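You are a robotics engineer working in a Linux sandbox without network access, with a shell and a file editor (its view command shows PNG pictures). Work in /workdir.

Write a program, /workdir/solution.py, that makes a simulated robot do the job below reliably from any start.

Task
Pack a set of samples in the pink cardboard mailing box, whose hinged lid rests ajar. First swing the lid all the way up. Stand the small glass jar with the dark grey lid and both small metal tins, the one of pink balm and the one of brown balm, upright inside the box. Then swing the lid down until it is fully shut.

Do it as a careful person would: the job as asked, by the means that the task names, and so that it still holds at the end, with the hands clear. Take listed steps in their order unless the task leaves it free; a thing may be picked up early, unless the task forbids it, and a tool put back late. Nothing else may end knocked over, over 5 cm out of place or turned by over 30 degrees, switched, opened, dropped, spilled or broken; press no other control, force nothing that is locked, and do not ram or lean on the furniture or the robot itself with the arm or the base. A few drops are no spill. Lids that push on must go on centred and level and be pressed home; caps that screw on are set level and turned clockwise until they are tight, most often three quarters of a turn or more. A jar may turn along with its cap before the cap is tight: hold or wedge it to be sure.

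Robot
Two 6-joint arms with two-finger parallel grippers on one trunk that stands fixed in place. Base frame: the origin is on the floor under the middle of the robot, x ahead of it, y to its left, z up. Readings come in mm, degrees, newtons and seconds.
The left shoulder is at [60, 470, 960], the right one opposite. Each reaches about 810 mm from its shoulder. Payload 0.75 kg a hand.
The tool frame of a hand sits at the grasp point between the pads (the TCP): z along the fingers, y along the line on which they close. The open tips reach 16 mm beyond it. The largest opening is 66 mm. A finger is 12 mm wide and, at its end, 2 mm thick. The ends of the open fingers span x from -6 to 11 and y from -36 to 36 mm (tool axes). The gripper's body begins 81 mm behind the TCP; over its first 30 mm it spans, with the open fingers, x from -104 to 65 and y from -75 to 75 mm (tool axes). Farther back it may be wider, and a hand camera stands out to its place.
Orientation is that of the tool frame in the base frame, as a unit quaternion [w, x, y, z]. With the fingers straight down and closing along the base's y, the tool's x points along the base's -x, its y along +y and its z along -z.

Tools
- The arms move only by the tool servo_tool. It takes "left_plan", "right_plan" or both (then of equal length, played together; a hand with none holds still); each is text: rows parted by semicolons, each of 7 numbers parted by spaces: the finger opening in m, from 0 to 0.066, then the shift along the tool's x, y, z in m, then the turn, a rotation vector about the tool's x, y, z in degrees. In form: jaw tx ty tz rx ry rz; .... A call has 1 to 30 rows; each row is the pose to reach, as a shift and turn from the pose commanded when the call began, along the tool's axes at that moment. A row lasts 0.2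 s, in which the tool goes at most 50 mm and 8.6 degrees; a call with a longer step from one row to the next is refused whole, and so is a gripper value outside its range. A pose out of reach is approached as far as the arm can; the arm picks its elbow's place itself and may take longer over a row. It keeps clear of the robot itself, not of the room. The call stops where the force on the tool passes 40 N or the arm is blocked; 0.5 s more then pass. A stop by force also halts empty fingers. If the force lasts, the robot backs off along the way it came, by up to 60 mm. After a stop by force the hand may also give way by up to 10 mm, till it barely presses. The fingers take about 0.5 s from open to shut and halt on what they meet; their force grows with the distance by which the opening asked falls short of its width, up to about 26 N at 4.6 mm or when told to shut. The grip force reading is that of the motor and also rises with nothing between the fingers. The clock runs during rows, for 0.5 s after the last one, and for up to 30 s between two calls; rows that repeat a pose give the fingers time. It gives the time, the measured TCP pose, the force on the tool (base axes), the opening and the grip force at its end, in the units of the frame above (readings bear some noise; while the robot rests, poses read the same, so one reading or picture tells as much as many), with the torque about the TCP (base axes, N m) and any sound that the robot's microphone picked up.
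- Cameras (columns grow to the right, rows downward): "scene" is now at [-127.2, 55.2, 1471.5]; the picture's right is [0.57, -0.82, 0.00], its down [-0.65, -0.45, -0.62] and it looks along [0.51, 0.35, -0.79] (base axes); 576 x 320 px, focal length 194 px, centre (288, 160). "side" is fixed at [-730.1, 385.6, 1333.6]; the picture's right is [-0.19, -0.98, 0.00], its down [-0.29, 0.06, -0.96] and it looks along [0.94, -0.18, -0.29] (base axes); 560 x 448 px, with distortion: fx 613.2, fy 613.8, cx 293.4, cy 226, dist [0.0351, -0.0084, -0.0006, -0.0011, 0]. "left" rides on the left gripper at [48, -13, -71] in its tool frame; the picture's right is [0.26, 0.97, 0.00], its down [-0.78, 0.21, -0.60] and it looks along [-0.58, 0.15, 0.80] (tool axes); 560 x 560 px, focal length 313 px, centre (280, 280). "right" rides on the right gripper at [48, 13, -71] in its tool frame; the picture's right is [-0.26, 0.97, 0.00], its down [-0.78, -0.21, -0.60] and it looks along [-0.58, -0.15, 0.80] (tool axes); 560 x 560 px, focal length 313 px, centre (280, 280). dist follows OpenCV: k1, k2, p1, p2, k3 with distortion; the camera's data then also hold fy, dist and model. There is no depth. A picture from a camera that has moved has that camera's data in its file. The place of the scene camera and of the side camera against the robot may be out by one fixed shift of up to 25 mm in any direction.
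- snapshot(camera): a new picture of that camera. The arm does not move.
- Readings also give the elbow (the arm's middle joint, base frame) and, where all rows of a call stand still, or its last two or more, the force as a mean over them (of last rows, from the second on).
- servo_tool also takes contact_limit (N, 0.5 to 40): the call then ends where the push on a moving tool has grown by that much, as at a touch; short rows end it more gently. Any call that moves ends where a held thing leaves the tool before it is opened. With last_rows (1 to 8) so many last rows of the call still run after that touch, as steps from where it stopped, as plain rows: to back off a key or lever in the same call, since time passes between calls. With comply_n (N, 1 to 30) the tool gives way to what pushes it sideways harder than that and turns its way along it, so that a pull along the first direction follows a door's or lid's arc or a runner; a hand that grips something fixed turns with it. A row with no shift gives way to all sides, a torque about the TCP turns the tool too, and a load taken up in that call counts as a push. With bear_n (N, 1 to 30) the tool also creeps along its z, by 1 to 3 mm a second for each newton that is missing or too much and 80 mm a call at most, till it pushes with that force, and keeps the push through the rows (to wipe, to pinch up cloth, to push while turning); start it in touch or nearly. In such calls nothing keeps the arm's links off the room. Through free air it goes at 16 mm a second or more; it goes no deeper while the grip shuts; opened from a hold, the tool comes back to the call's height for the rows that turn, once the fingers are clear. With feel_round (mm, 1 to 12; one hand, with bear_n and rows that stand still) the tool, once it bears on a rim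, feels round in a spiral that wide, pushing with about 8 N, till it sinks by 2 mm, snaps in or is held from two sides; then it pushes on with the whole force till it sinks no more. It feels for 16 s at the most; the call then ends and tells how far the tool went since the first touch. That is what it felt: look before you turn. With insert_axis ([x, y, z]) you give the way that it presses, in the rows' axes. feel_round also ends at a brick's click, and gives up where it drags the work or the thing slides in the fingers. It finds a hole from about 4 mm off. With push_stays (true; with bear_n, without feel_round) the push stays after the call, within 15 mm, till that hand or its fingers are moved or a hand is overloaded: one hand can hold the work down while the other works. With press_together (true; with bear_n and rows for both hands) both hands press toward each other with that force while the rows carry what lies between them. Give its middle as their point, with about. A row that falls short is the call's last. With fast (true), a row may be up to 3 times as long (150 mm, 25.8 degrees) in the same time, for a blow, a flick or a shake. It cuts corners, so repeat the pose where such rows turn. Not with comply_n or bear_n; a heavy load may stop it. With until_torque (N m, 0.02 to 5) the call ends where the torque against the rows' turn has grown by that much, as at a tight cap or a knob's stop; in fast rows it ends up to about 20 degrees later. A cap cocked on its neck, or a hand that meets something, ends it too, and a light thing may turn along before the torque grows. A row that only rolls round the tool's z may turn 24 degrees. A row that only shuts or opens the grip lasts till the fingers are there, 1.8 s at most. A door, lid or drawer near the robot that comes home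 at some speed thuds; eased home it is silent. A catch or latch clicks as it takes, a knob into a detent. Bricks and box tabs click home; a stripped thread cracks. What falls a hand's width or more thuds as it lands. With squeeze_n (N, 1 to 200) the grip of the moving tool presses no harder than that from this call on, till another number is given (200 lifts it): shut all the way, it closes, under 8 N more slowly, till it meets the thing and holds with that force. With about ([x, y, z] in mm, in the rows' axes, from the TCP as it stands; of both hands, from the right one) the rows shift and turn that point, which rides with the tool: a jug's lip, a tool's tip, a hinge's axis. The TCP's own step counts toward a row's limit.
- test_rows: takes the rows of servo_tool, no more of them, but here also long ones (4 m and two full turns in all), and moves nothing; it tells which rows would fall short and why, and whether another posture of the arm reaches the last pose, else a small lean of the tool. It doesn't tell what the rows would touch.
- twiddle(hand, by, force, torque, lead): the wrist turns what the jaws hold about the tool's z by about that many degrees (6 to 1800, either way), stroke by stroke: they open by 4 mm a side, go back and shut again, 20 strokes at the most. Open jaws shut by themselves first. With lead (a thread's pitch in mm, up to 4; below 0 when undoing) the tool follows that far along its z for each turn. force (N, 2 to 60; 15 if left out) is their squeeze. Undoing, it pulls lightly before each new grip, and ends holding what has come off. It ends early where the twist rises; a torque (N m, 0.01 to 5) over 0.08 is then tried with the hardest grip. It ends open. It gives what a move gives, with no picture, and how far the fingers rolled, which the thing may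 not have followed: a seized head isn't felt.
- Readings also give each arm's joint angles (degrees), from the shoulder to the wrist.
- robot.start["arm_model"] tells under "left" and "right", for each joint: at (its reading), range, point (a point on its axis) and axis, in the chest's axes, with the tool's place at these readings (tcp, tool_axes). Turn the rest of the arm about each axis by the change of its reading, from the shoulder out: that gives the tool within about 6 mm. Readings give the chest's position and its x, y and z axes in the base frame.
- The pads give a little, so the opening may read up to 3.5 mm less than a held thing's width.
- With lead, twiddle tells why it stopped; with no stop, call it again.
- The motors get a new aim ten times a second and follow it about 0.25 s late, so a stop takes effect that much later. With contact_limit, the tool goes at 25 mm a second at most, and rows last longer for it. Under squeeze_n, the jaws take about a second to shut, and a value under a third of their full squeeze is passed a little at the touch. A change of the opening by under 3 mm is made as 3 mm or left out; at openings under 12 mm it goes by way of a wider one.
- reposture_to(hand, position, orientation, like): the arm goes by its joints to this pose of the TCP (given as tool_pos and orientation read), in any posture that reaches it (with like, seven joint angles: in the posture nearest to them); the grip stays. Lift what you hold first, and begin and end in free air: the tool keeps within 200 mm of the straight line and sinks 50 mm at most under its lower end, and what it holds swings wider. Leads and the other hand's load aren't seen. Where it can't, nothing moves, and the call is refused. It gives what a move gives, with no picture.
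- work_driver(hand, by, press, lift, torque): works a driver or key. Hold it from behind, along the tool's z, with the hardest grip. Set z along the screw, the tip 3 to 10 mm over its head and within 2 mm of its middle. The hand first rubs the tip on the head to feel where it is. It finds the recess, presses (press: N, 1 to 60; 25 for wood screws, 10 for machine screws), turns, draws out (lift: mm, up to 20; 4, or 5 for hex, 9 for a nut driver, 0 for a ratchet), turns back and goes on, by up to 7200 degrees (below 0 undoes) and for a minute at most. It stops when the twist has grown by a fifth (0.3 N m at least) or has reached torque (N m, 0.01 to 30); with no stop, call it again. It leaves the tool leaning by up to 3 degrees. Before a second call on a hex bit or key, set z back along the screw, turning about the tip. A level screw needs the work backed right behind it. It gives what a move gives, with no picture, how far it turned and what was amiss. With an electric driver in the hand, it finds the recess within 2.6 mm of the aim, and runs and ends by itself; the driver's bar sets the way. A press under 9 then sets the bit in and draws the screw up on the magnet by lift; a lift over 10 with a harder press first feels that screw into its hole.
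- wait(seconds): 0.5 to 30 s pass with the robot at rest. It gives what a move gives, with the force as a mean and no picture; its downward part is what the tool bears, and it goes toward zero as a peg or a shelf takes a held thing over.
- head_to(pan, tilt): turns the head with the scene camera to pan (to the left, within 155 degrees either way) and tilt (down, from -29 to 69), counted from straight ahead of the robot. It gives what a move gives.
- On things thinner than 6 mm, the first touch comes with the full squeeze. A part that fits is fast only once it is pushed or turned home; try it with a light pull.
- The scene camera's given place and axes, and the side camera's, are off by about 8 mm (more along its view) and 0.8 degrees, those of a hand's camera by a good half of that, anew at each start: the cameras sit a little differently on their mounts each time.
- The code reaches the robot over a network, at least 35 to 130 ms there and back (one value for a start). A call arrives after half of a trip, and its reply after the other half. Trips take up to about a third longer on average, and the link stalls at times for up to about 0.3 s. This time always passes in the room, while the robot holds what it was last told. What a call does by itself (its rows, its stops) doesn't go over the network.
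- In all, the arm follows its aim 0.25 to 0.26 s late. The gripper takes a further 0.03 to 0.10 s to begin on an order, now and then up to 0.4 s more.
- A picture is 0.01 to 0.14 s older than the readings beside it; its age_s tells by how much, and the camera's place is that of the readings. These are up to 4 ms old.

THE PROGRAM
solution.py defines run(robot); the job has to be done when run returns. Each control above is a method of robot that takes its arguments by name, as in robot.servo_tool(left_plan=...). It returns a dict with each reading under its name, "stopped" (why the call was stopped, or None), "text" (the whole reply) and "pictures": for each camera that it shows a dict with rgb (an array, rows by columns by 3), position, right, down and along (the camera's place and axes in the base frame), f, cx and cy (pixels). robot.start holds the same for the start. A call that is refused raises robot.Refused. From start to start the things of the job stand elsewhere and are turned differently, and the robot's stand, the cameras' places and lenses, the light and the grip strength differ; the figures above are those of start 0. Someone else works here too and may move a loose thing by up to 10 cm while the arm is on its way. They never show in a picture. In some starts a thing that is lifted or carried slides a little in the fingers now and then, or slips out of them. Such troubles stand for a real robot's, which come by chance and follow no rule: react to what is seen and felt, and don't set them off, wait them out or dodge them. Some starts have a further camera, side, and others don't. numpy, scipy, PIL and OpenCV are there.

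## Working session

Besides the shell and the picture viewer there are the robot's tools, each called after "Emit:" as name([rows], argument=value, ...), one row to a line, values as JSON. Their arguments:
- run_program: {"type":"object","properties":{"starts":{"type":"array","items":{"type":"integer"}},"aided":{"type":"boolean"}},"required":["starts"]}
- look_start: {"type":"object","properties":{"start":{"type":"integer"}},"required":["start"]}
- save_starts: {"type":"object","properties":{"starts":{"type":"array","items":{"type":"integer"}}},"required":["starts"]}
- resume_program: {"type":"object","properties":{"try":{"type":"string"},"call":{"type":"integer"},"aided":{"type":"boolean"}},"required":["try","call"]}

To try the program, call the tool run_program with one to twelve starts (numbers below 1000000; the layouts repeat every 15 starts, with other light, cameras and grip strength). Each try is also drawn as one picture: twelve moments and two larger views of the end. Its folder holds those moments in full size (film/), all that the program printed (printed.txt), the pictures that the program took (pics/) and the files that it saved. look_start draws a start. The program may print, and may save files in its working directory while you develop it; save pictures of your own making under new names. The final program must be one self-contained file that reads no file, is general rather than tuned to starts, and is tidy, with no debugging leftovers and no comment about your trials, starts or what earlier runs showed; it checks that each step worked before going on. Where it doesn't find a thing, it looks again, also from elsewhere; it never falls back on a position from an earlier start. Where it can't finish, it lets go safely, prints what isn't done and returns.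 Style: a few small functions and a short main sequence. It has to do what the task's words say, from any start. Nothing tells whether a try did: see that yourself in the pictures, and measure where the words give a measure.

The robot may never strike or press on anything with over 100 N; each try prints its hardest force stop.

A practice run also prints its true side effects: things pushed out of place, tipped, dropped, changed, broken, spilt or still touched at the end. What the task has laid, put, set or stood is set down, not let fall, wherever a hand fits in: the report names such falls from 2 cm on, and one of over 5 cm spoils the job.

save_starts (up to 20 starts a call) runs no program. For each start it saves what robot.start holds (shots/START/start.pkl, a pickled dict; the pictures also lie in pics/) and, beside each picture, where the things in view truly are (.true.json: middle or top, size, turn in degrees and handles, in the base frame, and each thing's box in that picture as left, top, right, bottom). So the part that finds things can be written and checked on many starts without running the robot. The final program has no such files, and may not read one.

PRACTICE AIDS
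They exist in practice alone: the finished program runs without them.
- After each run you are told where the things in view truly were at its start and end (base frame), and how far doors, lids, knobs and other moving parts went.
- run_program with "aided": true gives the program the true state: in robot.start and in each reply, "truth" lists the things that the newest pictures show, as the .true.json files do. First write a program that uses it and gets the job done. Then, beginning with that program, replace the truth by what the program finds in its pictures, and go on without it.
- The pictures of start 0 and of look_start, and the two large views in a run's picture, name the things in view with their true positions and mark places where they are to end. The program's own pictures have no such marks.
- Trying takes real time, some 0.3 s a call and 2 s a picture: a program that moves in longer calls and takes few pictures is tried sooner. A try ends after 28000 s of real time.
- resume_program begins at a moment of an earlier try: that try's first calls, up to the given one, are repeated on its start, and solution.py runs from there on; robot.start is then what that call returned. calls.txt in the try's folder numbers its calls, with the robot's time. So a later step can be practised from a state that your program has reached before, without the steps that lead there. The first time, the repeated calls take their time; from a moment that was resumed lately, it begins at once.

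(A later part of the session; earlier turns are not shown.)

```bash
cd /workdir && cat src/e_job.py
```

```text
# ---------------------------------------------------------------- room for the hand

GRIP_HEIGHT = 22.0                          # where the pads hold a sample, above its foot
PAD_MIDDLE = np.array([2.0, 0.0, 0.0])      # in the tool frame
SLIDE = 34.0                                # how far a sample may slide down and still be held
LOOK_Z = TABLE_Z + 255


@dataclass
class Scene:
    box: Box
    tops: dict              # the middle of the top of each sample that was seen standing
    clutter: np.ndarray

    def obstacles(self, but):
        """Points that fill the space under all that stands about, save one sample."""
        points = np.vstack([self.clutter, self.box.surface(),
                            *(thing.rim(top) for thing, top in self.tops.items() if thing != but)])
        points = (points[:, None] - np.arange(0, 300, 10)[:, None] * UP).reshape(-1, 3)
        return points[points[:, 2] > TABLE_Z + 15]


def hand_gap(points, pose, jaw):
    """About how far the hand, and the space behind it, stays from the points."""
    x, y, z = ((points - pose[0]) @ pose[1]).T
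    y, back = np.abs(y), 14.4 - z
    finger = [-back, jaw / 2 - y, 0.92 * (y - jaw / 2 - 2.2 - 0.43 * back), y - 75,
              x - 10 - 0.2 * back, 0.94 * (0.5 - 0.37 * back - x)]
    rail = [z + 81, y - 75, np.abs(x) - 35]
    camera = [z + 62, y - 28, x - 65, 32 - x]
    bracket = [z + 75 - 0.25 * x, y - 30, -104 - x, x]
    return min(np.max(part, 0).min(initial=99) for part in (finger, rail, camera, bracket))


def sample_gap(points, thing, foot):
    """How far a sample standing on foot, and the space above it, stays from the points."""
    return np.maximum(np.linalg.norm((points - foot)[:, :2], axis=1) - thing.radius, foot[2] - points[:, 2]).min()


def grip_pose(foot, axes, back=0.0):
    """The pose that holds a sample standing on foot, or that pose drawn back along the fingers."""
    return foot + GRIP_HEIGHT * UP - axes @ (PAD_MIDDLE + [0, 0, back]), axes


def choose_pose(arm, foot, leans, yaw, jaw, obstacles):
    """The axes with most room for the hand at a sample's place, with their lean and that room."""
    near = obstacles[np.linalg.norm((obstacles - foot)[:, :2], axis=1) < 260]
    outward, options = heading_of(foot - arm.shoulder), []
    for heading in yaw + np.arange(-180, 180, 15):
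        for lean in leans:
            tcp, axes = grip_pose(foot, tool(heading, lean))
            passed = tcp, tcp + 110 * UP, tcp - 110 * axes[:, 2]
            if abs(heading - outward) < 155 and all(arm.reaches(place, axes) for place in passed):
                room = hand_gap(near, (tcp, axes), jaw)
                cost = 0.2 * lean + 4 * (lean > 15) + 12 * (room < 3) + 0.02 * abs(heading - yaw + 90 * arm.side)
                options.append((min(room, 22) - cost, axes, lean, room))
    return max(options, key=lambda option: option[0], default=(0, None, 0, -99))[1:]


def choose_place(arm, thing, feet, margins, lean, yaw, obstacles):
    """The first of the feet with room to set the sample down, and the hand's axes; None if all are tight."""
    for margin in margins:
        for foot in feet:
            if sample_gap(obstacles, thing, foot) > margin:
                axes, _, room = choose_pose(arm, foot, [lean], yaw, release_opening(thing), obstacles)
                if room > margin / 2:
                    return foot, axes
    return None


def slots(box, thing):
    """Places along the middle of the box's floor, first those that leave room for the other samples."""
    best = (56,) if thing == JAR else (-4, -61)
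    row = sorted(range(66, -67, -1), key=lambda y: min(abs(y - b) for b in best))
    return [box.point([x, y, WALL]) for x in (0, -12, 12) for y in row[:9] + row[9::3]]


def release_opening(thing):
    return min(2 * thing.radius + 12, OPEN)


def route(arm, tcp, axes):
    """The poses on the way to a goal; in a long turn the wrist rolls through the middle of its range."""
    if angle_between(arm.axes, axes) < 120:
        return [(tcp, axes)]
    middle = (arm.tcp + tcp) / 2
    swing = heading_of(middle - arm.shoulder) - heading_of(np.cross(arm.axes[:, 1], UP))
    return [(middle, turn(0, 0, swing) @ arm.axes), (tcp, axes)]


def least_gap(arm, poses, obstacles, held):
    """How near the hand and what it holds come to the obstacles at these poses."""
    gaps = [hand_gap(obstacles, pose, arm.opening) for pose in poses]
    hanging = [sample_gap(obstacles, held, tcp - (GRIP_HEIGHT + SLIDE) * UP) for tcp, _ in poses if held]
    return min(gaps + hanging)


def slant(arm, inward, obstacles, held):
    """A pose a little higher and, as far as there is room, by inward farther from the table's near edge."""
    here = arm.tcp, arm.axes
    needed = min(least_gap(arm, [here], obstacles, held) - 2, 12)
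    for shift in np.arange(inward, 0, -5):
        above = arm.within_reach(arm.tcp + [shift, 0, 110], arm.axes)
        for rise in (30, 60, 90):
            pose = np.r_[above[:2], arm.tcp[2] + rise], arm.axes
            if least_gap(arm, spread_poses([here, pose], 80), obstacles, held) > needed:
                return pose
    return here


def travel(arm, goal, obstacles, held=None, inward=0.0):
    """Goes up and inward, then across to above goal, as low as is clear for the hand and what it holds."""
    def at(height, poses):
        return [(np.r_[tcp[:2], height], axes) for tcp, axes in poses]

    start, way = slant(arm, inward, obstacles, held), route(arm, *goal)
    path = spread_poses([start, *way], 100)
    heights = np.arange(max(goal[0][2], TABLE_Z + GRIP_HEIGHT + SLIDE + 15), LOOK_Z, 8)
    height = next((z for z in heights if least_gap(arm, at(z, path), obstacles, held) > 15), LOOK_Z)
    dbg('travel inward', start[0] - arm.tcp, 'of %.0f, height %.0f' % (inward, height))  # DEV
    if arm.tcp[2] < height:
        arm.move(start, *at(max(height, start[0][2]), [start]), speed=70)
    if held:
        check_grip(arm, held)
    arm.move(*at(height, way))


def go_high(arm, tcp, axes):
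    """Rises clear of everything, nearer to the shoulder where the reach asks for it, and goes to a high pose."""
    if arm.tcp[2] < TABLE_Z + 170:
        arm.move((np.r_[arm.tcp[:2], TABLE_Z + 130], arm.axes),
                 (arm.within_reach(np.r_[arm.tcp[:2], TABLE_Z + 210], arm.axes), arm.axes))
    arm.move(*route(arm, arm.within_reach(tcp, axes), axes), speed=150)


def park(arm):
    """Takes an arm that isn't needed to a high place ahead of its shoulder."""
    rest = arm.shoulder + [220, 0, 130]
    go_high(arm, np.r_[rest[0], arm.tcp[1] + np.clip(rest[1] - arm.tcp[1], -60, 60), rest[2] - 10], arm.axes)
    go_high(arm, rest, tool())


def feel_down(arm, tcp, axes, depth, speed=30.0, push=18.0):
    """Lowers the hand from tcp in short steps until it halts or is slowed by this push (N), and eases off."""
    height = tcp[2]
    for step in range(math.ceil(depth / 5)):
        before, height = arm.tcp[2], min(height, arm.tcp[2]) - 5
        with suppress(Trouble):
            arm.move((np.r_[tcp[:2], height], axes), speed=speed, pressing=True)
        if step and before - arm.tcp[2] < (4.6 if arm.force > push else 1.5):
            break
    arm.move((arm.tcp, arm.axes), pressing=True)


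# ---------------------------------------------------------------- looking

def look_from(arm, place, axes):
    """A picture from high above the place, or from as near to there as the arm gets."""
    with suppress(Trouble):
        go_high(arm, np.r_[place[:2], LOOK_Z], axes)
    return arm.look()


def find_box(arm, guess):
    """Measures the box from its left side, looking from elsewhere until it shows."""
    detours = [(-45, -20), (40, -35), (0, -170), (0, 170), (120, 0), (0, -330), (120, 200), (120, -200)]
    detour = (0, 0)
    for _ in range(12):
        view = look_from(arm, guess.point([detour[0] - 10, detour[1] + 135, 0]), tool(guess.yaw - 80, 20))
        found = locate_box(view, guess)
        if found and np.linalg.norm(found[0].foot - guess.foot) < 35 and np.linalg.norm(detour) < 80:
            arm.tilt = found[1] @ arm.tilt
            return found[0], view.changed(axes=found[1] @ view.axes)
        if not (found or detours):
            break
        guess, detour = (found[0], (0, 0)) if found else (guess, detours.pop(0))
    raise Trouble("the box is not to be seen")


def recheck_box(view, box, span, tilt_spread):
    """The box as a close view shows it, which has to be within about span of where it was measured."""
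    yaws = box.yaw + np.array([-3, 0, 3])
    guesses = [search_box(view, replace(box, foot=box.foot + rise * UP), span, yaws, [box.lid])
               for rise in (-14, -7, 0, 7, 14)]
    seen, _, quality, count = max((fit_box(view, guess, 2, tilt_spread) for guess in guesses),
                                  key=lambda fit: fit[2] * min(fit[3], 50))
    dbg('recheck', box.local(seen.foot), '%.1f q%.2f n%d' % (seen.yaw - box.yaw, quality, count))  # DEV
    if quality < 0.64 or count < 25:
        raise Trouble("the box is not where it was")
    return seen


def sweep(arm, start):
    """Views of the table from start on to the right, as far as the arm reaches."""
    places, axes = [np.r_[start[0], start[1] - way, LOOK_Z] for way in range(0, 900, 40)], tool(-80, 20)
    return [look_from(arm, place, axes) for place in places if arm.reaches(place, axes)]


def spot_samples(views, floor):
    """The top of each sample that the views show standing: of its sightings, the most central one."""
    tops = {}
    for thing in SAMPLES:
        seen = []
        for view in views:
            top = find_sample(view, thing, view.on_plane(np.array([280.0, 130.0]), floor + thing.height), 200)
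            if top is not None:
                seen.append(view.on_plane(view.project(top), floor + thing.height))
        if seen:
            tops[thing] = min(seen, key=lambda top: np.linalg.norm(seen - top, axis=1).sum())
    return tops


def survey(arm, box):
    """Finds the box, the samples and what stands about them, along further lanes while one is missing."""
    box, overview = find_box(arm, box)
    tops = {thing: top for thing, top in spot_samples([overview], box.foot[2] + WALL).items() if box.holds(top)}
    dbg('packed', {t.name[-10:]: box.local(p).round() for t, p in tops.items()})  # DEV
    points = np.empty((0, 3))
    for lane in ((-15, 20), (-50, 330), (110, 330)):
        views = sweep(arm, box.foot + [*lane, 0]) if len(tops) < len(SAMPLES) else []
        if len(views) > 2:
            found, tilt = find_clutter(views)
            tops = spot_samples([view.changed(axes=tilt @ view.axes) for view in views], box.foot[2]) | tops
            if not len(points):
                # The first sweep also tells how the hand was truly headed when it measured the box.
                yaw = heading_of(tilt[:, 0])
                arm.tilt = turn(0, 0, yaw) @ arm.tilt
                box = Box(overview.tcp + turn(0, 0, yaw) @ (box.foot - overview.tcp), box.yaw + yaw, box.lid)
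            points = np.vstack([points, found])
            dbg('survey', {t.name[-10:]: p.round() for t, p in tops.items()}, len(points), Rotation.from_matrix(tilt).as_rotvec(degrees=True), box.foot)  # DEV
    own = (np.abs(box.local(points)[:, :2]) < BOX_SIZE[:2] / 2 + 20).all(1)
    for thing, top in tops.items():
        own |= (np.linalg.norm((points - top)[:, :2], axis=1) < thing.radius + 16) & (points[:, 2] < top[2] + 45)
    return Scene(box, tops, points[~own])


# ---------------------------------------------------------------- the samples' way into the box

def holds(arm):
    return arm.jaw == 0 and arm.opening > 34


def check_grip(arm, thing):
    if not holds(arm) or arm.opening > 2 * thing.radius + 4:
        raise Trouble(f"the {thing.name} is not in the fingers")


def pick(arm, thing, top, axes, obstacles):
    """Closes in on the sample, looking again at each step, and grips it. Returns where it stood."""
    top = np.r_[top[:2], TABLE_Z + thing.height]
    travel(arm, grip_pose(top - thing.height * UP, axes, 140), obstacles)
    for back, span in ((140, 28), (68, 16), (24, 10)):
        arm.move(grip_pose(top - thing.height * UP, axes, back), speed=70)
        view = arm.look()
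        seen = find_sample(view, thing, top, span, least=0.65)
        dbg('pick', back, None if seen is None else seen - top)  # DEV
        if seen is not None and np.linalg.norm((seen - top)[:2]) < 1.5 * span:
            top = seen
        elif back > 30 or not thing.has_colour(view, top):
            raise Trouble(f"the {thing.name} is not where it was")
    arm.move(grip_pose(top - thing.height * UP, axes), speed=40)
    arm.grip(0)
    check_grip(arm, thing)
    return np.r_[top[:2], arm.tcp[2] - GRIP_HEIGHT]


def carry(arm, thing, box, foot, axes, obstacles):
    """Takes the held sample to above foot, keeping it about as far in over the table as the box stands."""
    travel(arm, grip_pose(foot, axes), obstacles, thing, inward=min(box.foot[0] - 25 - arm.tcp[0], 35))


def set_down(arm, thing, foot, axes):
    """Lowers the held sample step by step until it is borne, lets go and lifts the hand off it."""
    tcp = grip_pose(foot, axes)[0]
    arm.move((tcp + SLIDE * UP, axes), speed=45, pressing=True)
    if arm.tcp[2] > tcp[2] + SLIDE + 12:
        raise Trouble(f"the {thing.name} met something on its way down")
    feel_down(arm, tcp + SLIDE * UP, axes, SLIDE + 20)
    arm.grip(release_opening(thing))
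    arm.move((arm.tcp + 70 * UP, axes), speed=50)
    arm.jaw = OPEN


def aim_into_box(arm, thing, box, slot, axes, obstacles):
    """Carries the sample to where the camera has the whole box ahead, and measures the slot from there."""
    lean = math.degrees(math.acos(min(-axes[2, 2], 1)))
    end = np.sign(box.local(box.foot + axes[:, 0])[1])
    carry(arm, thing, box, box.point([0, end * (56 + 1.5 * lean), WALL]), axes, obstacles)
    view = arm.look()
    held = arm.tcp + axes @ PAD_MIDDLE + RING * (thing.radius + 2) - GRIP_HEIGHT * UP
    view.hide(np.vstack([held - SLIDE * UP, held + thing.height * UP]))
    return recheck_box(view, box, 24, 1).point(box.local(slot))


def plan_move(arm, scene, thing, packed, least_room):
    """The axes to grip the sample with, and the foot and axes to set it down with; None if there is no room.

    What can only be gripped aslant or by the right arm goes toward a place that another sample has left."""
    box, obstacles, foot = scene.box, scene.obstacles(but=thing), np.r_[scene.tops[thing][:2], TABLE_Z]
    axes, lean, room = choose_pose(arm, foot, (0, 8, 15, 25, 35, 45), box.yaw, OPEN, obstacles)
    inside = slots(box, thing) if arm.hand == "left" and lean <= 15 else []
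    nearer = [place + share * (foot - place) for share in (0, 0.2, 0.4, 0.6) for place in packed.values()]
    for feet, margins in ((inside, (7, 2)), (nearer, (28, 16, 7))) if room > least_room else ():
        place = choose_place(arm, thing, feet, margins, lean, box.yaw, obstacles)
        if place:
            dbg('plan', arm.hand, thing.name, 'lean', lean, 'room %.0f' % room, box.local(place[0]))  # DEV
            return axes, *place
    dbg('plan', arm.hand, thing.name, 'none; room %.0f' % room)  # DEV
    return None


def move_sample(arm, scene, thing, grip_axes, foot, axes):
    """Takes the sample to foot, or back to its place if the way fails. Returns where it stood."""
    obstacles = scene.obstacles(but=thing)
    stood = pick(arm, thing, scene.tops[thing], grip_axes, obstacles)
    try:
        if scene.box.holds(foot):
            foot = aim_into_box(arm, thing, scene.box, foot, axes, obstacles)
            arm.move((np.r_[grip_pose(foot, axes)[0][:2], arm.tcp[2]], axes), speed=80)
        else:
            foot = np.r_[foot[:2], stood[2]]
            carry(arm, thing, scene.box, foot, axes, obstacles)
        check_grip(arm, thing)
        set_down(arm, thing, foot, axes)
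    except Trouble:
        if holds(arm):
            carry(arm, thing, scene.box, stood, grip_axes, obstacles)
            set_down(arm, thing, stood, grip_axes)
        raise
    return stood


def fetch(arms, scene, thing, packed, least_room):
    """Moves the sample with the first arm that has room for it, and tells whether that worked."""
    for arm in arms:
        plan = plan_move(arm, scene, thing, packed, least_room)
        if plan:
            break
    else:
        return False
    try:
        if arm is not arms[0]:
            park(arms[0])
            go_high(arm, np.r_[scene.tops[thing][:2] - [60, 0], LOOK_Z + 60], tool())
        stood = move_sample(arm, scene, thing, *plan)
        if scene.box.holds(plan[1]):
            packed[thing] = stood
        return True
    except Trouble as trouble:
        print("Trying again:", trouble)
        let_go(arm)
        return False
    finally:
        if arm is not arms[0]:
            park(arm)


def let_go(arm):
    """Lowers what the hand still holds until it is borne, opens the fingers and draws them back."""
    with suppress(Trouble):
        if holds(arm):
            feel_down(arm, arm.tcp, arm.axes, arm.tcp[2] - TABLE_Z - GRIP_HEIGHT + 5)
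    with suppress(Trouble):
        if arm.opening > 25:
            arm.grip(OPEN)
        arm.move((arm.within_reach(arm.tcp + 50 * unit(UP - arm.axes[:, 2]), arm.axes), arm.axes), pressing=True)
        arm.grip(OPEN)


def pack(arms, box):
    """Brings in one sample after the other until all are seen standing in the box."""
    packed = {}             # where each sample that was set down in the box had stood
    failures = dict.fromkeys(SAMPLES, 0)
    for _ in range(20):
        scene = survey(arms[0], box)
        box = scene.box
        inside = [thing for thing, top in scene.tops.items() if box.holds(top)]
        missing = [thing for thing in SAMPLES if thing not in inside]
        if not missing:
            for thing in set(inside) - set(packed):
                print(f"The {thing.name} stands in the box, but may have fallen in.")
            return box
        standing = [thing for thing in missing if thing in scene.tops and failures[thing] < 8]
        if not standing:
            break
        thing = min(standing, key=lambda t: failures[t] // 2)
        if not fetch(arms, scene, thing, packed, -2 * np.clip(failures[thing] - 1, 0, 4)):
            failures[thing] += 1
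    raise Trouble("not set upright in the box: " + ", ".join(thing.name for thing in missing))


# ---------------------------------------------------------------- the lid

def open_lid(arm, box):
    """Slips the shut fingertips under the lid and pushes it along its arc to the stop."""
    def fingertips(angle, radius):
        return box.on_arc(angle, radius) - 16 * axes[:, 2], axes

    below = max(box.lid - 20, 9)
    for aside in (0, 15, -15, 30, -30, 45, -45):
        axes = tool(box.yaw, 45) @ turn(aside, 0, 0)
        if arm.reaches(*fingertips(below + 12, 195)):
            break
    arm.move(fingertips(max(below, 40), 230), fingertips(below + 12, 195))
    box = recheck_box(arm.look().changed(axes=arm.axes), box, 48, 3)
    arm.jaw = 0
    arm.move(fingertips(below, 170), fingertips(below, 124), speed=50)
    arm.move(*(fingertips(a, 122) for a in np.linspace(below, LID_OPEN + 3, 24)), speed=70, pressing=True)
    arm.move(fingertips(110, 120), fingertips(90, 190))
    arm.grip(OPEN)


def shut_lid(arm, box):
    """Straddles the lid's edge, pulls the lid over with the far finger and presses it down."""
    axes = tool(box.yaw - 90)
    while not arm.reaches(box.point(HINGE + [80, 0, 160]), axes) and axes[2, 2] < -0.95:
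        axes = turn(*box.point([0, -4, 0]) - box.foot) @ axes
    finger = axes @ [0, OPEN / 2, 16]

    def far_finger(angle):
        tip = box.on_arc(angle, LID_SIZE[0]) - 24 * UP if angle > 90 else box.on_arc(angle, 118)
        return tip - finger, axes

    first = min(box.lid, LID_OPEN) + 14 * (box.lid < 100)
    above = far_finger(first)[0] + box.point([24, 0, 0]) - box.foot
    arm.move((np.r_[above[:2], box.foot[2] + 235], axes))
    arm.move((above, axes), speed=70)
    arm.move(*(far_finger(a) for a in np.linspace(first, 9, 24)), speed=70, pressing=True)
    feel_down(arm, *far_finger(9), 40, speed=6, push=28)
    arm.move((arm.tcp + 60 * UP, axes), speed=60)


def swing_lid(arm, box, swing, goal, tolerance):
    """Swings the lid until it is seen at the goal angle."""
    for attempt in range(5):
        try:
            swing(arm, box)
        except Trouble as trouble:
            print("Trying again:", trouble)
            let_go(arm)
        box, _ = find_box(arm, replace(box, lid=goal))
        if abs(np.clip(box.lid, 0, LID_OPEN) - goal) < tolerance + 0.5 * attempt:
            return box
    raise Trouble(f"the lid stands at {box.lid:.0f} degrees")


def run(robot):
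    left, right = Arm(robot, "left"), Arm(robot, "right")
    to_do = ["open the lid", "pack the samples", "shut the lid"]
    try:
        right.settle()
        park(right)
        left.settle()
        box, _ = find_box(left, rough_box(left.look(), Box(np.r_[left.tcp[:2], TABLE_Z], 0.0, 0.0)))
        box = swing_lid(left, box, open_lid, LID_OPEN, 4)
        to_do.pop(0)
        box = pack((left, right), box)
        to_do.pop(0)
        swing_lid(left, box, shut_lid, 0.0, 1.5)
        print("Done: the samples stand in the box and its lid is shut.")
    except (Trouble, robot.Refused) as trouble:
        print(f"Not done: {', '.join(to_do)} ({trouble}).")
        with suppress(Trouble, robot.Refused):
            let_go(left)
            park(left)
```

```bash
cd /workdir && cat src/d_arm.py src/b_items.py
```

```text
# ---------------------------------------------------------------- an arm

class Trouble(Exception):
    """A step did not go as planned."""


def tool(heading=0.0, lean=0.0):
    """Tool axes with the fingers down, then leaning forward; the camera looks along heading."""
    return turn(0, 0, heading) @ turn(0, -lean, 0) @ np.diag([-1.0, 1.0, -1.0])


def angle_between(a, b):
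    return np.degrees(Rotation.from_matrix(a.T @ b).magnitude())


def heading_of(vector):
    return math.degrees(math.atan2(vector[1], vector[0]))


def spread_poses(poses, speed):
    """One pose for each 0.2 s along the path, with a gentle start and end."""
    points, axes = np.array([p for p, _ in poses]), [a for _, a in poses]
    lengths = [max(np.linalg.norm(points[i + 1] - points[i]), 5 * angle_between(*axes[i:i + 2]), 0.01)
               for i in range(len(poses) - 1)]
    marks = np.r_[0, np.cumsum(lengths)]
    share = np.linspace(0, 1, math.ceil(marks[-1] / (0.2 * speed)) + 2)[1:]
    at = np.minimum(marks[-1] * share ** 2 * (3 - 2 * share), marks[-1])
    return list(zip(np.stack([np.interp(at, marks, c) for c in points.T], 1),
                    Slerp(marks, Rotation.from_matrix(axes))(at).as_matrix()))


class Arm:
    JOINTS = [0, 1, 3, 4, 5, 6]
    SQUEEZE = 8.0           # N, a gentle grip that is ample for the weight of a sample
    # How far friction leaves each joint from its command, after it has moved up and down.
    LAG = np.array([[-0.2, -0.1, -0.1, -0.15, -0.2, -0.25], [0.2, 1.6, 1.0, 0.15, 0.25, 0.2]])

    def __init__(self, robot, hand):
        self.robot, self.hand, self.side = robot, hand, 1 if hand == "left" else -1
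        model, chest = robot.start["arm_model"][hand], np.array(robot.start["chest position"])
        self.zero, self.limits, self.pivots, self.hinges = (
            np.array(model[key])[self.JOINTS] for key in ("at", "range", "point", "axis"))
        self.pivots, self.hinges = self.pivots + chest, unit(self.hinges)
        self.zero_pose = model["tcp"] + chest, np.transpose(model["tool_axes"])
        self.shoulder, self.lag, self.jaw = self.pivots[1], self.LAG.copy(), OPEN
        self.read(robot.start)
        self.command = self.tcp, self.axes
        picture = robot.start["pictures"][hand]
        camera = np.stack([picture[key] for key in ("right", "down", "along")], 1)
        self.given_mount = self.axes.T @ (picture["position"] - self.tcp), self.axes.T @ camera
        self.mount, self.backdrops, self.tilt = self.given_mount, [], np.eye(3)
        self.casts = [colour_cast(picture)]

    def read(self, reply):
        self.tcp = np.array(reply[self.hand + "_tool_pos"], float)
        self.axes = Rotation.from_quat(np.roll(reply[self.hand + "_orientation"], -1)).as_matrix()
        self.joints = np.array(reply[self.hand + "_joint angles"])[self.JOINTS]
        self.opening = reply[self.hand + "_grip_width"]
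        self.force = np.linalg.norm(reply[self.hand + "_contact_force"])

    def forward(self, joints):
        """The tool's place and axes at these joint angles, and the arm's Jacobian."""
        turns = Rotation.from_rotvec(self.hinges * (joints - self.zero)[:, None], degrees=True).as_matrix()
        axes, shift, hinges, pivots = np.eye(3), np.zeros(3), [], []
        for hinge, pivot, step in zip(self.hinges, self.pivots, turns):
            hinges.append(axes @ hinge)
            pivots.append(axes @ pivot + shift)
            axes, shift = axes @ step, axes @ (pivot - step @ pivot) + shift
        tcp = axes @ self.zero_pose[0] + shift
        return tcp, axes @ self.zero_pose[1], np.hstack([np.cross(hinges, tcp - pivots), hinges]).T

    def inverse(self, tcp, axes, joints):
        """Joint angles for a pose, found from the given ones on; None if it is out of reach."""
        for _ in range(40):
            place, turned, jacobian = self.forward(joints)
            error = np.r_[tcp - place, Rotation.from_matrix(axes @ turned.T).as_rotvec()]
            if np.abs(error[:3]).max() < 0.02 and np.abs(error[3:]).max() < 2e-4:
                return joints
            step = np.degrees(np.linalg.lstsq(jacobian, error, rcond=None)[0])
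            joints = np.clip(joints + step * min(1, 20 / np.abs(step).max()), *self.limits.T)
        return None

    def posture(self):
        """The joint angles that give the present pose in the model."""
        joints = self.inverse(self.tcp, self.axes, self.joints)
        return self.joints if joints is None else joints

    def reaches(self, tcp, axes):
        """Whether the arm gets to this pose neither fully stretched nor folded onto its shoulder."""
        upper, fore = np.linalg.norm(self.pivots[[2, 4]] - self.pivots[[1, 2]], axis=1)
        wrist = tcp - axes[:, 2] * np.linalg.norm(self.zero_pose[0] - self.pivots[4])
        way = wrist - self.shoulder
        return np.linalg.norm(way) < upper + fore - 40 and np.linalg.norm(way[:2]) > 150

    def within_reach(self, tcp, axes):
        """The place itself, or the nearest one at its height toward the shoulder that the arm reaches."""
        inward = unit((self.shoulder - tcp) * [1, 1, 0])
        return next((tcp + d * inward for d in range(0, 500, 5) if self.reaches(tcp + d * inward, axes)), tcp)

    def settle(self):
        """Commands the arm to where it is, so that later rows start from a known pose."""
        self.command = self.tcp, self.axes
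        quaternion = np.roll(Rotation.from_matrix(self.axes).as_quat(), 1)
        with suppress(self.robot.Refused):
            self.read(self.robot.reposture_to(hand=self.hand, position=self.tcp.tolist(),
                                              orientation=quaternion.tolist()))

    def play(self, commands, **options):
        for first in range(0, len(commands), 30):
            (tcp, axes), part = self.command, commands[first:first + 30]
            rows = [np.r_[self.jaw / 1000, axes.T @ (p - tcp) / 1000,
                          Rotation.from_matrix(axes.T @ a).as_rotvec(degrees=True)] for p, a in part]
            plan = ";".join(" ".join(f"{value:.5f}" for value in row) for row in rows)
            reply = self.robot.servo_tool(**{self.hand + "_plan": plan}, **options)
            self.read(reply)
            self.command = part[-1]
            if reply["stopped"] or "out of reach" in reply["text"]:
                self.settle()
            if reply["stopped"]:
                raise Trouble(f"the {self.hand} arm was stopped: {reply['stopped']}")

    def move(self, *poses, speed=110.0, pressing=False):
        """Moves through (place, axes) poses, leading each joint by what friction holds back."""
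        begin = joints = self.posture()
        commanded = self.inverse(*self.command, joints)
        lag, commands = 0 * joints if commanded is None else joints - commanded, [self.command]
        for pose in spread_poses([(self.tcp, self.axes), *poses], speed):
            before, joints = joints, self.inverse(*pose, joints)
            if joints is None:
                raise Trouble(f"the {self.hand} arm cannot reach {np.round(pose[0])}")
            lag = np.clip(lag - 10 * (joints - before), *self.lag)
            command = self.forward(joints - lag)[:2]
            if (np.linalg.norm(command[0] - commands[-1][0]) > 48
                    or angle_between(command[1], commands[-1][1]) > 8.3):
                commands += spread_poses([commands[-1], command], 120)[:-1]
            commands.append(command)
        self.play(commands[1:] + commands[-1:])
        if not pressing:
            if np.linalg.norm(self.tcp - poses[-1][0]) > 35:
                raise Trouble(f"the {self.hand} arm fell short of {np.round(poses[-1][0])}")
            ended = self.posture()
            for edge, way in enumerate((1, -1)):
                moved = (way * (ended - begin) > 0.2) & (lag == self.lag[edge])
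                seen = np.clip(ended - joints + lag, self.LAG[edge] - 0.8, self.LAG[edge] + 0.8)
                self.lag[edge, moved] = seen[moved]
            self.lag.sort(axis=0)
            sag = poses[-1][0][2] - self.tcp[2]
            if sag > 4:
                self.play([(self.command[0] + min(sag, 25) * UP, self.command[1])] * 2)

    def grip(self, opening):
        self.jaw = opening
        self.play([self.command] * 2, **({} if opening else {"squeeze_n": self.SQUEEZE}))

    def look(self):
        """A picture from the hand, with the fingers left out; the first few also place the camera."""
        picture = self.robot.snapshot(camera=self.hand)["pictures"][self.hand]
        self.casts.append(colour_cast(picture))
        view = View(picture, np.median(self.casts, 0), self.tcp, self.tilt @ self.axes, self.given_mount, self.opening)
        if self.opening > OPEN - 1 and len(self.backdrops) < 6:
            self.backdrops.append(view.light)
            mount, quality = fit_mount(view.changed(light=np.mean(self.backdrops, 0)))
            if quality > 0.6:
                self.mount = mount
        view.mount = self.mount
        hide_fingers(view)
        return view


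# ---------------------------------------------------------------- the samples

@dataclass(frozen=True)
class Sample:
    name: str
    radius: float
    height: float
    face: float             # radius of the dark circle on top: the lid, or the tin's mouth
    red: tuple              # ranges of that circle's colour
    yellow: tuple
    looks: tuple            # how it stands out: weights of light and red, and how far it runs down the side

    def has_colour(self, view, points):
        red, yellow = (np.median(sample(hue, view.project(points + DISC * self.face)), -1)
                       for hue in (view.red, view.yellow))
        return (self.red[0] < red) & (red < self.red[1]) & (self.yellow[0] < yellow) & (yellow < self.yellow[1])

    def rim(self, top):
        return top + RING[::2] * self.radius


JAR = Sample("glass jar", 26.0, 51.0, 22.0, (-0.15, 0.13), (-0.3, 0.2), ((1, 1.5, 12), (0, 2, 0)))
PINK_TIN = Sample("tin of pink balm", 21.0, 42.0, 19.0, (0.2, 1.0), (-0.5, -0.04), ((1, -1.5, 0),))
BROWN_TIN = Sample("tin of brown balm", 21.0, 42.0, 19.0, (0.2, 1.0), (-0.04, 0.5), ((1, -1.5, 0),))
SAMPLES = (JAR, PINK_TIN, BROWN_TIN)
RING = circle(1.0, 48)
DISC = np.vstack([circle(0.3, 4), circle(0.6, 7)])


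def fit_face(view, image, thing, skirt, guess):
    """The middle of a standing sample's top near guess, how well it fits, and on how many points."""
    def model(x):
        tilted = view.changed(axes=turn(x[3], x[4], 0) @ view.axes)
        near_side = RING @ (tilted.eye - x[:3]) > thing.face
        points = x[:3] + thing.face * RING - skirt * near_side[:, None] * UP
        uv, normals = tilted.outline(points, np.cross(UP, RING))
        return uv, -normals, True

    size = thing.face * view.f / np.linalg.norm(view.eye - guess)
    reaches = np.maximum(np.round(size * np.array([0.3, 0.2, 0.12, 0.09])), 3)
    x, quality, count = fit_edges(view, image, model, [*guess, 0, 0], [20, 20, 12, 1, 1], reaches, 0.08)
    return x[:3], quality, count


def find_sample(view, thing, near, span, least=0.8):
    """The middle of a standing sample's top within span of near; None if the view shows none."""
    ticks = np.arange(-span, span + 1, max(span / 70, 2))
    tops = near + np.stack(np.meshgrid(ticks, ticks, [0]), -1).reshape(-1, 1, 3)
    tops = tops[thing.has_colour(view, tops)]
    if not len(tops):
        return None
    inner, outer = (view.project(tops + RING[::2] * (thing.face + d)) for d in (-4, 2))
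    for light, red, skirt in thing.looks:
        image = light * view.light + red * view.red
        contrast = np.clip(sample(image, outer) - sample(image, inner), -0.1, 0.4)
        score = (contrast * sample(view.clear, inner) * sample(view.clear, outer)).mean(1)
        for _ in range(3):
            guess = tops[score.argmax(), 0]
            top, quality, count = fit_face(view, image, thing, skirt, guess)
            SEEN.append((top, quality, count, score.max(), thing.has_colour(view, top)))  # DEV
            if quality > least and count > 28 and abs(top[2] - near[2]) < 22 and thing.has_colour(view, top):
                return top
            score[np.linalg.norm(tops[:, 0] - guess, axis=1) < thing.face] = -1
    return None
SEEN = []  # DEV


# ---------------------------------------------------------------- what else stands on the table

def match_corners(a, b):
    """For each corner that both views show: the two eyes and the two rays to it."""
    square = np.float32([[200, 60], [360, 60], [360, 220], [200, 220]])
    warp = cv2.getPerspectiveTransform(square, np.float32(b.project(a.on_plane(square, TABLE_Z + 60))))
    first, second = (np.uint8(np.clip(128 + 150 * (v.light - cv2.GaussianBlur(v.light, (0, 0), 12)), 0, 255))
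                     for v in (a, b))
    second = cv2.warpPerspective(second, warp, first.shape[::-1], flags=cv2.INTER_LINEAR | cv2.WARP_INVERSE_MAP)
    here = cv2.goodFeaturesToTrack(first, 600, 0.01, 4, mask=cv2.erode(np.uint8(a.clear), np.ones((9, 9))))
    there = cv2.calcOpticalFlowPyrLK(first, second, here, None, winSize=(13, 13), maxLevel=2)[0]
    back, _, error = cv2.calcOpticalFlowPyrLK(second, first, there, None, winSize=(13, 13), maxLevel=2)
    here, there = here[:, 0], cv2.perspectiveTransform(there, warp)[:, 0]
    good = (np.linalg.norm(back[:, 0] - here, axis=1) < 0.7) & (sample(b.clear, there) > 0.99) & (error[:, 0] < 20)
    return np.stack(np.broadcast_arrays(a.eye, b.eye, unit(a.rays(here)), unit(b.rays(there))), 1)[good]


def cross_rays(matches, tilt):
    """Where each pair of rays meets, by how much they miss, and whether they meet nearby."""
    eye, base = matches[:, 0], matches[:, 1] - matches[:, 0]
    first, second = matches[:, 2] @ tilt.T, matches[:, 3] @ tilt.T
    normal = np.cross(first, second)
    sine = np.linalg.norm(normal, axis=1) + 1e-9
    depth = (np.cross(base, second) * normal).sum(1) / sine ** 2
    return eye + first * depth[:, None], (normal * base).sum(1) / sine, (100 < depth) & (depth < 400) & (sine > 0.08)


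def find_clutter(views):
    """Points on the things that a row of views shows, and the hand's true tilt in that row."""
    matches = np.vstack([match_corners(*pair[::way]) for pair in zip(views, views[1:]) for way in (1, -1)])
    _, miss, nearby = cross_rays(matches, np.eye(3))
    matches = matches[nearby & (np.abs(miss) < 8)]
    pitch, yaw = least_squares(lambda x: np.r_[cross_rays(matches, turn(x[0], 0, x[1]))[1], x / 3], np.zeros(2),
                               loss="cauchy", f_scale=0.7).x
    tilt = turn(pitch, 0, yaw)
    points, miss, _ = cross_rays(matches, tilt)
    points = points[np.abs(miss) < 2]
    return points[cKDTree(points).query(points, 4)[0][:, -1] < 9], tilt
```

```bash
cd /workdir && cat src/a_vision.py; cat build.sh; ls runs/040_start338 runs/040_start338/film; cat runs/040_start338/printed.txt
```

```text
"""Packs a glass jar and two balm tins into a mailing box and shuts its lid.

The left arm does the job by its hand camera; the right arm only hands over what stands beyond its reach.
"""
import copy
import math
from contextlib import suppress
from dataclasses import dataclass, replace

import cv2
import numpy as np
from scipy.optimize import least_squares
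from scipy.spatial import cKDTree
from scipy.spatial.transform import Rotation, Slerp

# Lengths are in mm and angles in degrees, in the base frame unless said otherwise.
UP = np.array([0.0, 0.0, 1.0])
TABLE_Z = 750.0
BOX_SIZE = np.array([130.0, 190.0, 60.0])       # front to hinge, along the hinge, height
LID_SIZE = np.array([142.0, 190.0, 3.0])
HINGE = np.array([65.0, 0.0, 62.0])             # from the middle of the box's underside
WALL = 3.0
LID_OPEN = 130.0
LID_ANGLES = (0.0, 30.0, 65.0, 100.0, LID_OPEN)
OPEN = 66.0


def turn(*vector):
    """Rotation matrix of a rotation vector."""
    return Rotation.from_rotvec(vector, degrees=True).as_matrix()


def unit(v):
    return v / (np.linalg.norm(v, axis=-1, keepdims=True) + 1e-9)


def circle(radius, count):
    a = np.arange(count) * 2 * np.pi / count
    return radius * np.stack([np.cos(a), np.sin(a), 0 * a], 1)


def along(a, b, count):
    """Points spread between a and b, and the direction of the line at each."""
    share = (np.arange(count)[:, None] + 0.5) / count
    return a + share * (b - a), np.tile(unit(b - a), (count, 1))


# ---------------------------------------------------------------- pictures

def sample(image, uv, outside=0.0):
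    flat = uv.reshape(-1, uv.shape[-2], 2).astype(np.float32)
    values = cv2.remap(image, flat[..., 0], flat[..., 1], cv2.INTER_LINEAR,
                       borderMode=cv2.BORDER_CONSTANT, borderValue=(outside,) * 3)
    return values.reshape(uv.shape[:-1] + image.shape[2:])


def colour_cast(picture):
    """The usual colour of the picture's brighter half, as a share of its green."""
    rgb = cv2.blur(picture["rgb"].astype(np.float32), (5, 5))[::4, ::4] + 1
    bright = rgb[rgb[..., 1] >= np.median(rgb[..., 1])]
    return np.median(bright / bright[:, 1:2], 0)


class View:
    """A hand picture, with the camera's place and maps of what the picture shows."""

    def __init__(self, picture, cast, tcp, axes, mount, opening):
        self.f, self.centre = picture["f"], np.array([picture["cx"], picture["cy"]]) - 0.5
        self.tcp, self.axes, self.mount, self.opening = tcp, axes, mount, opening
        rgb = cv2.GaussianBlur(picture["rgb"].astype(np.float32), (0, 0), 0.8)
        log = np.log(rgb / cast + 12)
        self.light = log[..., 1].copy()
        red, yellow = log[..., 0] - log[..., 1], log[..., 1] - log[..., 2]
        pale = (self.light > np.median(self.light)) & (np.abs(red) < 0.08)
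        self.red, self.yellow = (hue - (np.median(hue[pale]) if pale.mean() > 0.05 else 0) for hue in (red, yellow))
        self.pink = np.clip(self.red - 0.5 * np.maximum(self.yellow, 0), -0.03, 0.3)
        self.glare = cv2.dilate(np.uint8((rgb[..., 0] > 250) & (self.pink < 0.05)), np.ones((5, 5)))
        self.clear = np.ones_like(self.light)
        self.clear[:3], self.clear[-3:], self.clear[:, :3], self.clear[:, -3:] = 0, 0, 0, 0

    @property
    def eye(self):
        return self.tcp + self.axes @ self.mount[0]

    def project(self, points):
        q = (points - self.eye) @ (self.axes @ self.mount[1])
        return np.clip(self.centre + self.f * q[..., :2] / np.maximum(q[..., 2:], 1e-3), -3e4, 3e4)

    def rays(self, uv):
        return np.insert((uv - self.centre) / self.f, 2, 1, axis=-1) @ (self.axes @ self.mount[1]).T

    def on_plane(self, uv, height):
        """The points at this height that the pixels show."""
        rays = self.rays(uv)
        return self.eye + rays * (height - self.eye[2]) / np.minimum(rays[..., 2:], -0.01)

    def outline(self, points, tangents):
        """Pixels of points on a curve, and the curve's normals there."""
        uv = self.project(points)
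        t = unit(self.project(points + 0.1 * tangents) - uv)
        return uv, np.stack([t[:, 1], -t[:, 0]], 1)

    def changed(self, **parts):
        other = copy.copy(self)
        vars(other).update(parts)
        return other

    def hide(self, points):
        """Leaves out the part of the picture that a convex body covers."""
        hull = cv2.convexHull(np.round(self.project(points)).astype(np.int32))
        cv2.fillConvexPoly(self.clear, hull, 0)
        cv2.polylines(self.clear, [hull], True, 0, 11)


def edge_offsets(view, image, uv, normals, reach, least):
    """How far along each normal the image rises most steeply, and whether it does so at all."""
    steps = np.arange(-reach - 1.5, reach + 2, 0.5)
    line = uv[:, None] + steps[:, None] * normals[:, None]
    aside = normals[:, None, ::-1] * [1.2, -1.2]
    profile = sum(sample(image, line + k * aside) for k in (-1, 0, 1)) / 3
    rise = (profile[:, 4:] - profile[:, :-4]) * (sample(view.clear, line)[:, 2:-2] > 0.99)
    steps, rows = steps[2:-2], np.arange(len(uv))
    best = (rise * (1 - 0.5 * (steps / reach) ** 2))[:, 1:-1].argmax(1) + 1
    before, peak, after = rise[rows, best - 1], rise[rows, best], rise[rows, best + 1]
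    shift = np.clip((before - after) / np.minimum(before - 2 * peak + after, -1e-6), -2, 2) / 4
    return steps[best] + shift, peak > least


def fit_edges(view, image, model, guess, spread, reaches, least):
    """Bends model(x) -> (pixels, normals, shown) onto the image's edges, x staying near guess.

    Returns x, the share of the shown points that lie on an edge, and how many are shown."""
    guess, stiffness = np.array(guess, float), np.array(spread, float) ** -2
    x = guess.copy()
    for reach in reaches:
        uv, normals, shown = model(x)
        shown = shown & (sample(view.clear, uv) > 0.99)
        offset, found = edge_offsets(view, image, uv, normals, reach, least)
        slope = np.stack([((model(x + d)[0] - uv) * normals).sum(1) / 0.02
                          for d in 0.02 * np.eye(len(x))], 1)
        step = np.zeros(len(x))
        for scale in (reach, reach / 2, reach / 3, reach / 3):
            weight = 0.4 * (shown & found) / (1 + ((offset - slope @ step) / scale) ** 2) ** 2
            step = np.linalg.solve((slope.T * weight) @ slope + np.diag(stiffness),
                                   slope.T @ (weight * offset) + stiffness * (guess - x))
        x += step
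    on_edge = shown & found & (np.abs(offset - slope @ step) < reach / 2)
    return x, on_edge.sum() / max(shown.sum(), 1), int(shown.sum())


# ---------------------------------------------------------------- the fingers in the picture

def finger_corners(side, opening):
    """The finger's outline as its camera sees it, from root to tip to root (tool frame)."""
    corners = np.array([[18.2, 19.5, -25.6], [10.1, 2.2, 14.4], [10.1, -0.05, 14.4],
                        [0.5, -0.15, 14.2], [-23.3, 6.5, -50.8]])
    return (corners + [0, opening / 2, 0]) * [1, side, 1]


def hide_fingers(view):
    for side in (-1, 1):
        corners = finger_corners(side, view.opening)
        roots = corners[[1, 3]] + 1.6 * (corners[[0, 4]] - corners[[1, 3]])
        view.hide(np.vstack([corners, roots]) @ view.axes.T + view.tcp)


def fit_mount(view):
    """Where the camera truly sits on the hand, from the outline of the open fingers."""
    lines = []
    for side in (-1, 1):
        c = finger_corners(side, view.opening)
        lines += [along(*c[[i, i + 1][::-side]], n) for i, n in ((0, 24), (2, 8), (3, 24))]
    points, tangents = (np.vstack(part) for part in zip(*lines))
    on_hand = view.changed(tcp=np.zeros(3), axes=np.eye(3))

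    def mount(x):
        return view.mount[0] + x[:3], view.mount[1] @ turn(*x[3:])

    def model(x):
        return *on_hand.changed(mount=mount(x)).outline(points, tangents), True

    def contrast(shift):
        uv, normals, _ = model(np.r_[shift, 0, 0, 0])
        inner, outer = sample(view.light, np.stack([uv - 4 * normals, uv + 4 * normals]), 4.0)
        return np.clip(outer - inner, 0, 0.6).mean()

    shifts = np.mgrid[-12:13:2, -12:13:2, -15:16:3].reshape(3, -1).T
    guess = np.r_[max(shifts, key=contrast), 0, 0, 0]
    x, quality, _ = fit_edges(view, view.light, model, guess, [4, 4, 4, 0.3, 0.3, 0.3],
                              (10, 6, 4, 3), 0.1)
    return mount(x), quality


# ---------------------------------------------------------------- the box

@dataclass
class Box:
    foot: np.ndarray        # middle of the underside
    yaw: float              # direction from the front wall to the hinge
    lid: float              # 0 is shut

    def point(self, local):
        return self.foot + np.asarray(local) @ turn(0, 0, self.yaw).T

    def local(self, point):
        return (point - self.foot) @ turn(0, 0, self.yaw)

    def on_arc(self, angle, radius, sideways=0.0):
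        return self.point(HINGE + turn(0, angle, 0) @ [-radius, sideways, 0])

    def blocks(self):
        """The body and the lid, each as middle, axes and half size."""
        axes = turn(0, 0, self.yaw)
        return [(self.foot + UP * BOX_SIZE[2] / 2, axes, BOX_SIZE / 2),
                (self.on_arc(self.lid, LID_SIZE[0] / 2), axes @ turn(0, self.lid, 0), LID_SIZE / 2)]

    def edges(self):
        """Points along all edges of body and lid, and the edges' directions."""
        parts = [(middle + (BLOCK_EDGES[0] * half) @ axes.T, BLOCK_EDGES[1] @ axes.T)
                 for middle, axes, half in self.blocks()]
        keep = np.r_[BLOCK_EDGES[1][:, 2] >= 0, BLOCK_EDGES[1][:, 2] == 0]
        return [np.vstack(part)[keep] for part in zip(*parts)]

    def surface(self):
        """Points on the inner rim and on the lid."""
        grid = np.mgrid[-1:1:23j, -1:1:33j, 1:2].reshape(3, -1).T
        (body, body_axes, body_half), (lid, lid_axes, lid_half) = self.blocks()
        rim = grid[np.abs(grid[:, :2]).max(1) > 0.999] * (body_half - [WALL, WALL, 0])
        return np.vstack([body + rim @ body_axes.T, lid + (grid[::2] * lid_half) @ lid_axes.T])

    def holds(self, point):
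        return bool((np.abs(self.local(point)[:2]) < BOX_SIZE[:2] / 2 - 12).all())

    def hit_by(self, eye, rays):
        hit = False
        for middle, axes, half in self.blocks():
            start, way = (eye - middle) @ axes, rays @ axes + 1e-9
            a, b = (-half - start) / way, (half - start) / way
            hit = hit | (np.maximum(np.minimum(a, b).max(-1), 0) < np.maximum(a, b).min(-1))
        return hit

    def outline(self, view):
        """Pixels of the edges, normals into the box, and which of them are on its silhouette."""
        uv, normals = view.outline(*self.edges())
        hits = self.hit_by(view.eye, view.rays(uv + np.reshape([0.5, 5, -0.5, -5], (4, 1, 1)) * normals))
        ahead, behind = hits[0] | hits[1], hits[2] | hits[3]
        return uv, normals * np.where(ahead, 1, -1)[:, None], ahead != behind


BLOCK_EDGES = [np.vstack(part) for part in zip(*(
    along(np.roll([-1.0, a, b], axis), np.roll([1.0, a, b], axis), (20, 28, 8)[axis])
    for axis in range(3) for a in (-1, 1) for b in (-1, 1)))]


def search_box(view, guess, span, yaws, lids):
    """The place near guess where the box's silhouette has most pink inside and least outside."""
    pink = cv2.GaussianBlur(np.clip(view.pink / 0.08 - 0.4, 0, 1), (0, 0), 2)
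    step = max(span / 12, 4)
    ticks = np.arange(-span, span + 1, step)
    shifts = np.stack(np.meshgrid(ticks, ticks, [0]), -1).reshape(-1, 1, 3)
    best, best_score = guess, -1
    for box in (replace(guess, yaw=yaw, lid=lid) for yaw in yaws for lid in lids):
        _, normals, shown = box.outline(view)
        uv = view.project(box.edges()[0][shown][::2] + shifts)
        across = normals[shown][::2] * 0.9 * step * view.f / np.linalg.norm(view.eye - box.foot)
        seen = sample(view.clear, uv + across) * sample(view.clear, uv - across)
        score = (seen * (sample(pink, uv + across) - sample(pink, uv - across))).mean(1)
        if score.max() > best_score:
            best, best_score = replace(box, foot=box.foot + shifts[score.argmax(), 0]), score.max()
    return best


def fit_box(view, guess, lid_spread=10.0, tilt_spread=2.5):
    """The box and the hand's true tilt that fit the picture, how well, and on how many points."""
    def unpack(x):
        return Box(x[:3], x[3], x[4]), turn(x[5], x[6], 0)

    def model(x):
        box, tilt = unpack(x)
        return box.outline(view.changed(axes=tilt @ view.axes))

    x, quality, count = fit_edges(view, view.pink, model, [*guess.foot, guess.yaw, guess.lid, 0, 0],
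                                  [30, 30, 10, 8, lid_spread, tilt_spread, tilt_spread],
                                  (20, 14, 10, 7, 5, 4, 3), 0.025)
    return *unpack(x), quality, count


def pink_cover(view, box, tilt):
    """How many more pink pixels than others the box would cover."""
    uv = np.dstack(np.meshgrid(*(np.arange(0, size, 4) for size in view.pink.shape[::-1])))
    covered = box.hit_by(view.eye, view.rays(uv) @ tilt.T) * view.clear[::4, ::4]
    return (covered * np.clip(view.pink[::4, ::4] / 0.04 - 1, -1, 1)).sum()


def rough_box(view, guess):
    return search_box(view, guess, 240, range(-30, 31, 10), LID_ANGLES)


def locate_box(whole, guess):
    """The box in the view, near guess or further off, and the hand's tilt; None if it isn't there.

    A second try leaves out what glare has bleached."""
    for view in (whole, whole.changed(clear=whole.clear * (1 - whole.glare))):
        fits = [fit_box(view, search_box(view, start, 28, start.yaw + np.arange(-6, 7, 3), [lid]))
                for start in (guess, rough_box(view, guess)) for lid in LID_ANGLES]
        box, tilt, quality, count = max(fits, key=lambda fit: fit[2] * pink_cover(view, *fit[:2]))
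        dbg('box', box.foot, '%.1f %.1f q%.2f n%d' % (box.yaw, box.lid, quality, count), Rotation.from_matrix(tilt).as_rotvec(degrees=True), ['%.0f:%.2f:%d' % (f[0].lid, f[2], pink_cover(view, *f[:2])) for f in fits[:len(LID_ANGLES)]])  # DEV
        if quality > 0.7 and count > 40:
            return box, tilt
    return None
#!/bin/sh
# build.sh [dev]: with dev, the logging lines and the logger stay in
if [ "$1" = dev ]; then cat src/a_vision.py src/b_items.py src/d_arm.py src/e_job.py dev/tail.py > solution.py
else cat src/a_vision.py src/b_items.py src/d_arm.py src/e_job.py | grep -v '# DEV$' > solution.py; fi
python -m py_compile solution.py; wc -l solution.py
runs/040_start338:
calls.txt
film
film.png
pics
printed.txt
solution.py

runs/040_start338/film:
00_0s.png
01_34s.png
02_52s.png
03_76s.png
04_101s.png
05_131s.png
06_157s.png
07_199s.png
08_255s.png
09_322s.png
10_381s.png
11_450s.png
Trying again: the left arm was stopped: stopped in row 6 (left hand): the held thing left the tool; the commanded pose is now the measured one
Trying again: the left arm was stopped: stopped in row 7 (left hand): the held thing left the tool; the commanded pose is now the measured one
Trying again: the left arm was stopped: stopped in row 10 (left hand): the held thing left the tool; the commanded pose is now the measured one
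Not done: pack the samples, shut the lid (not set upright in the box: tin of brown balm).
```

```bash
cd /workdir && sed -n 150,200p runs/040_start342/calls.txt | cut -c1-260; ls runs/040_start338/pics | tail -80 | tr '\n' ' '
```

```text
150 220.3 s servo_tool
151 224.1 s servo_tool
152 225.5 s servo_tool
153 226.9 s servo_tool
154 228.1 s servo_tool
155 229.2 s servo_tool
156 230.4 s servo_tool
157 232.1 s servo_tool
158 233.5 s servo_tool
159 234.9 s servo_tool
160 236.1 s servo_tool
161 237.6 s servo_tool
162 240.0 s servo_tool
163 242.2 s servo_tool
164 244.6 s servo_tool
165 244.7 s snapshot
166 248.5 s servo_tool
167 250.5 s servo_tool
168 255.7 s servo_tool
169 257.8 s servo_tool
170 260.0 s servo_tool
171 262.0 s servo_tool
172 263.2 s servo_tool
173 265.1 s servo_tool
174 267.1 s servo_tool
175 269.3 s servo_tool
176 269.4 s snapshot
327_left.json 327_left.png 329_left.json 329_left.png 331_left.json 331_left.png 333_left.json 333_left.png 335_left.json 335_left.png 337_left.json 337_left.png 339_left.json 339_left.png 341_left.json 341_left.png 344_left.json 344_left.png 346_left.json 346_left.png 348_left.json 348_left.png 350_left.json 350_left.png 352_left.json 352_left.png 354_left.json 354_left.png 356_left.json 356_left.png 358_left.json 358_left.png 360_left.json 360_left.png 362_left.json 362_left.png 364_left.json 364_left.png 366_left.json 366_left.png 368_left.json 368_left.png 370_left.json 370_left.png 373_left.json 373_left.png 375_left.json 375_left.png 377_left.json 377_left.png 379_left.json 379_left.png 381_left.json 381_left.png 384_left.json 384_left.png 386_left.json 386_left.png 388_left.json 388_left.png 391_left.json 391_left.png 393_left.json 393_left.png 395_left.json 395_left.png 397_left.json 397_left.png 399_left.json 399_left.png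 401_left.json 401_left.png 403_left.json 403_left.png 405_left.json 405_left.png 407_left.json 407_left.png 409_left.json 409_left.png 
```

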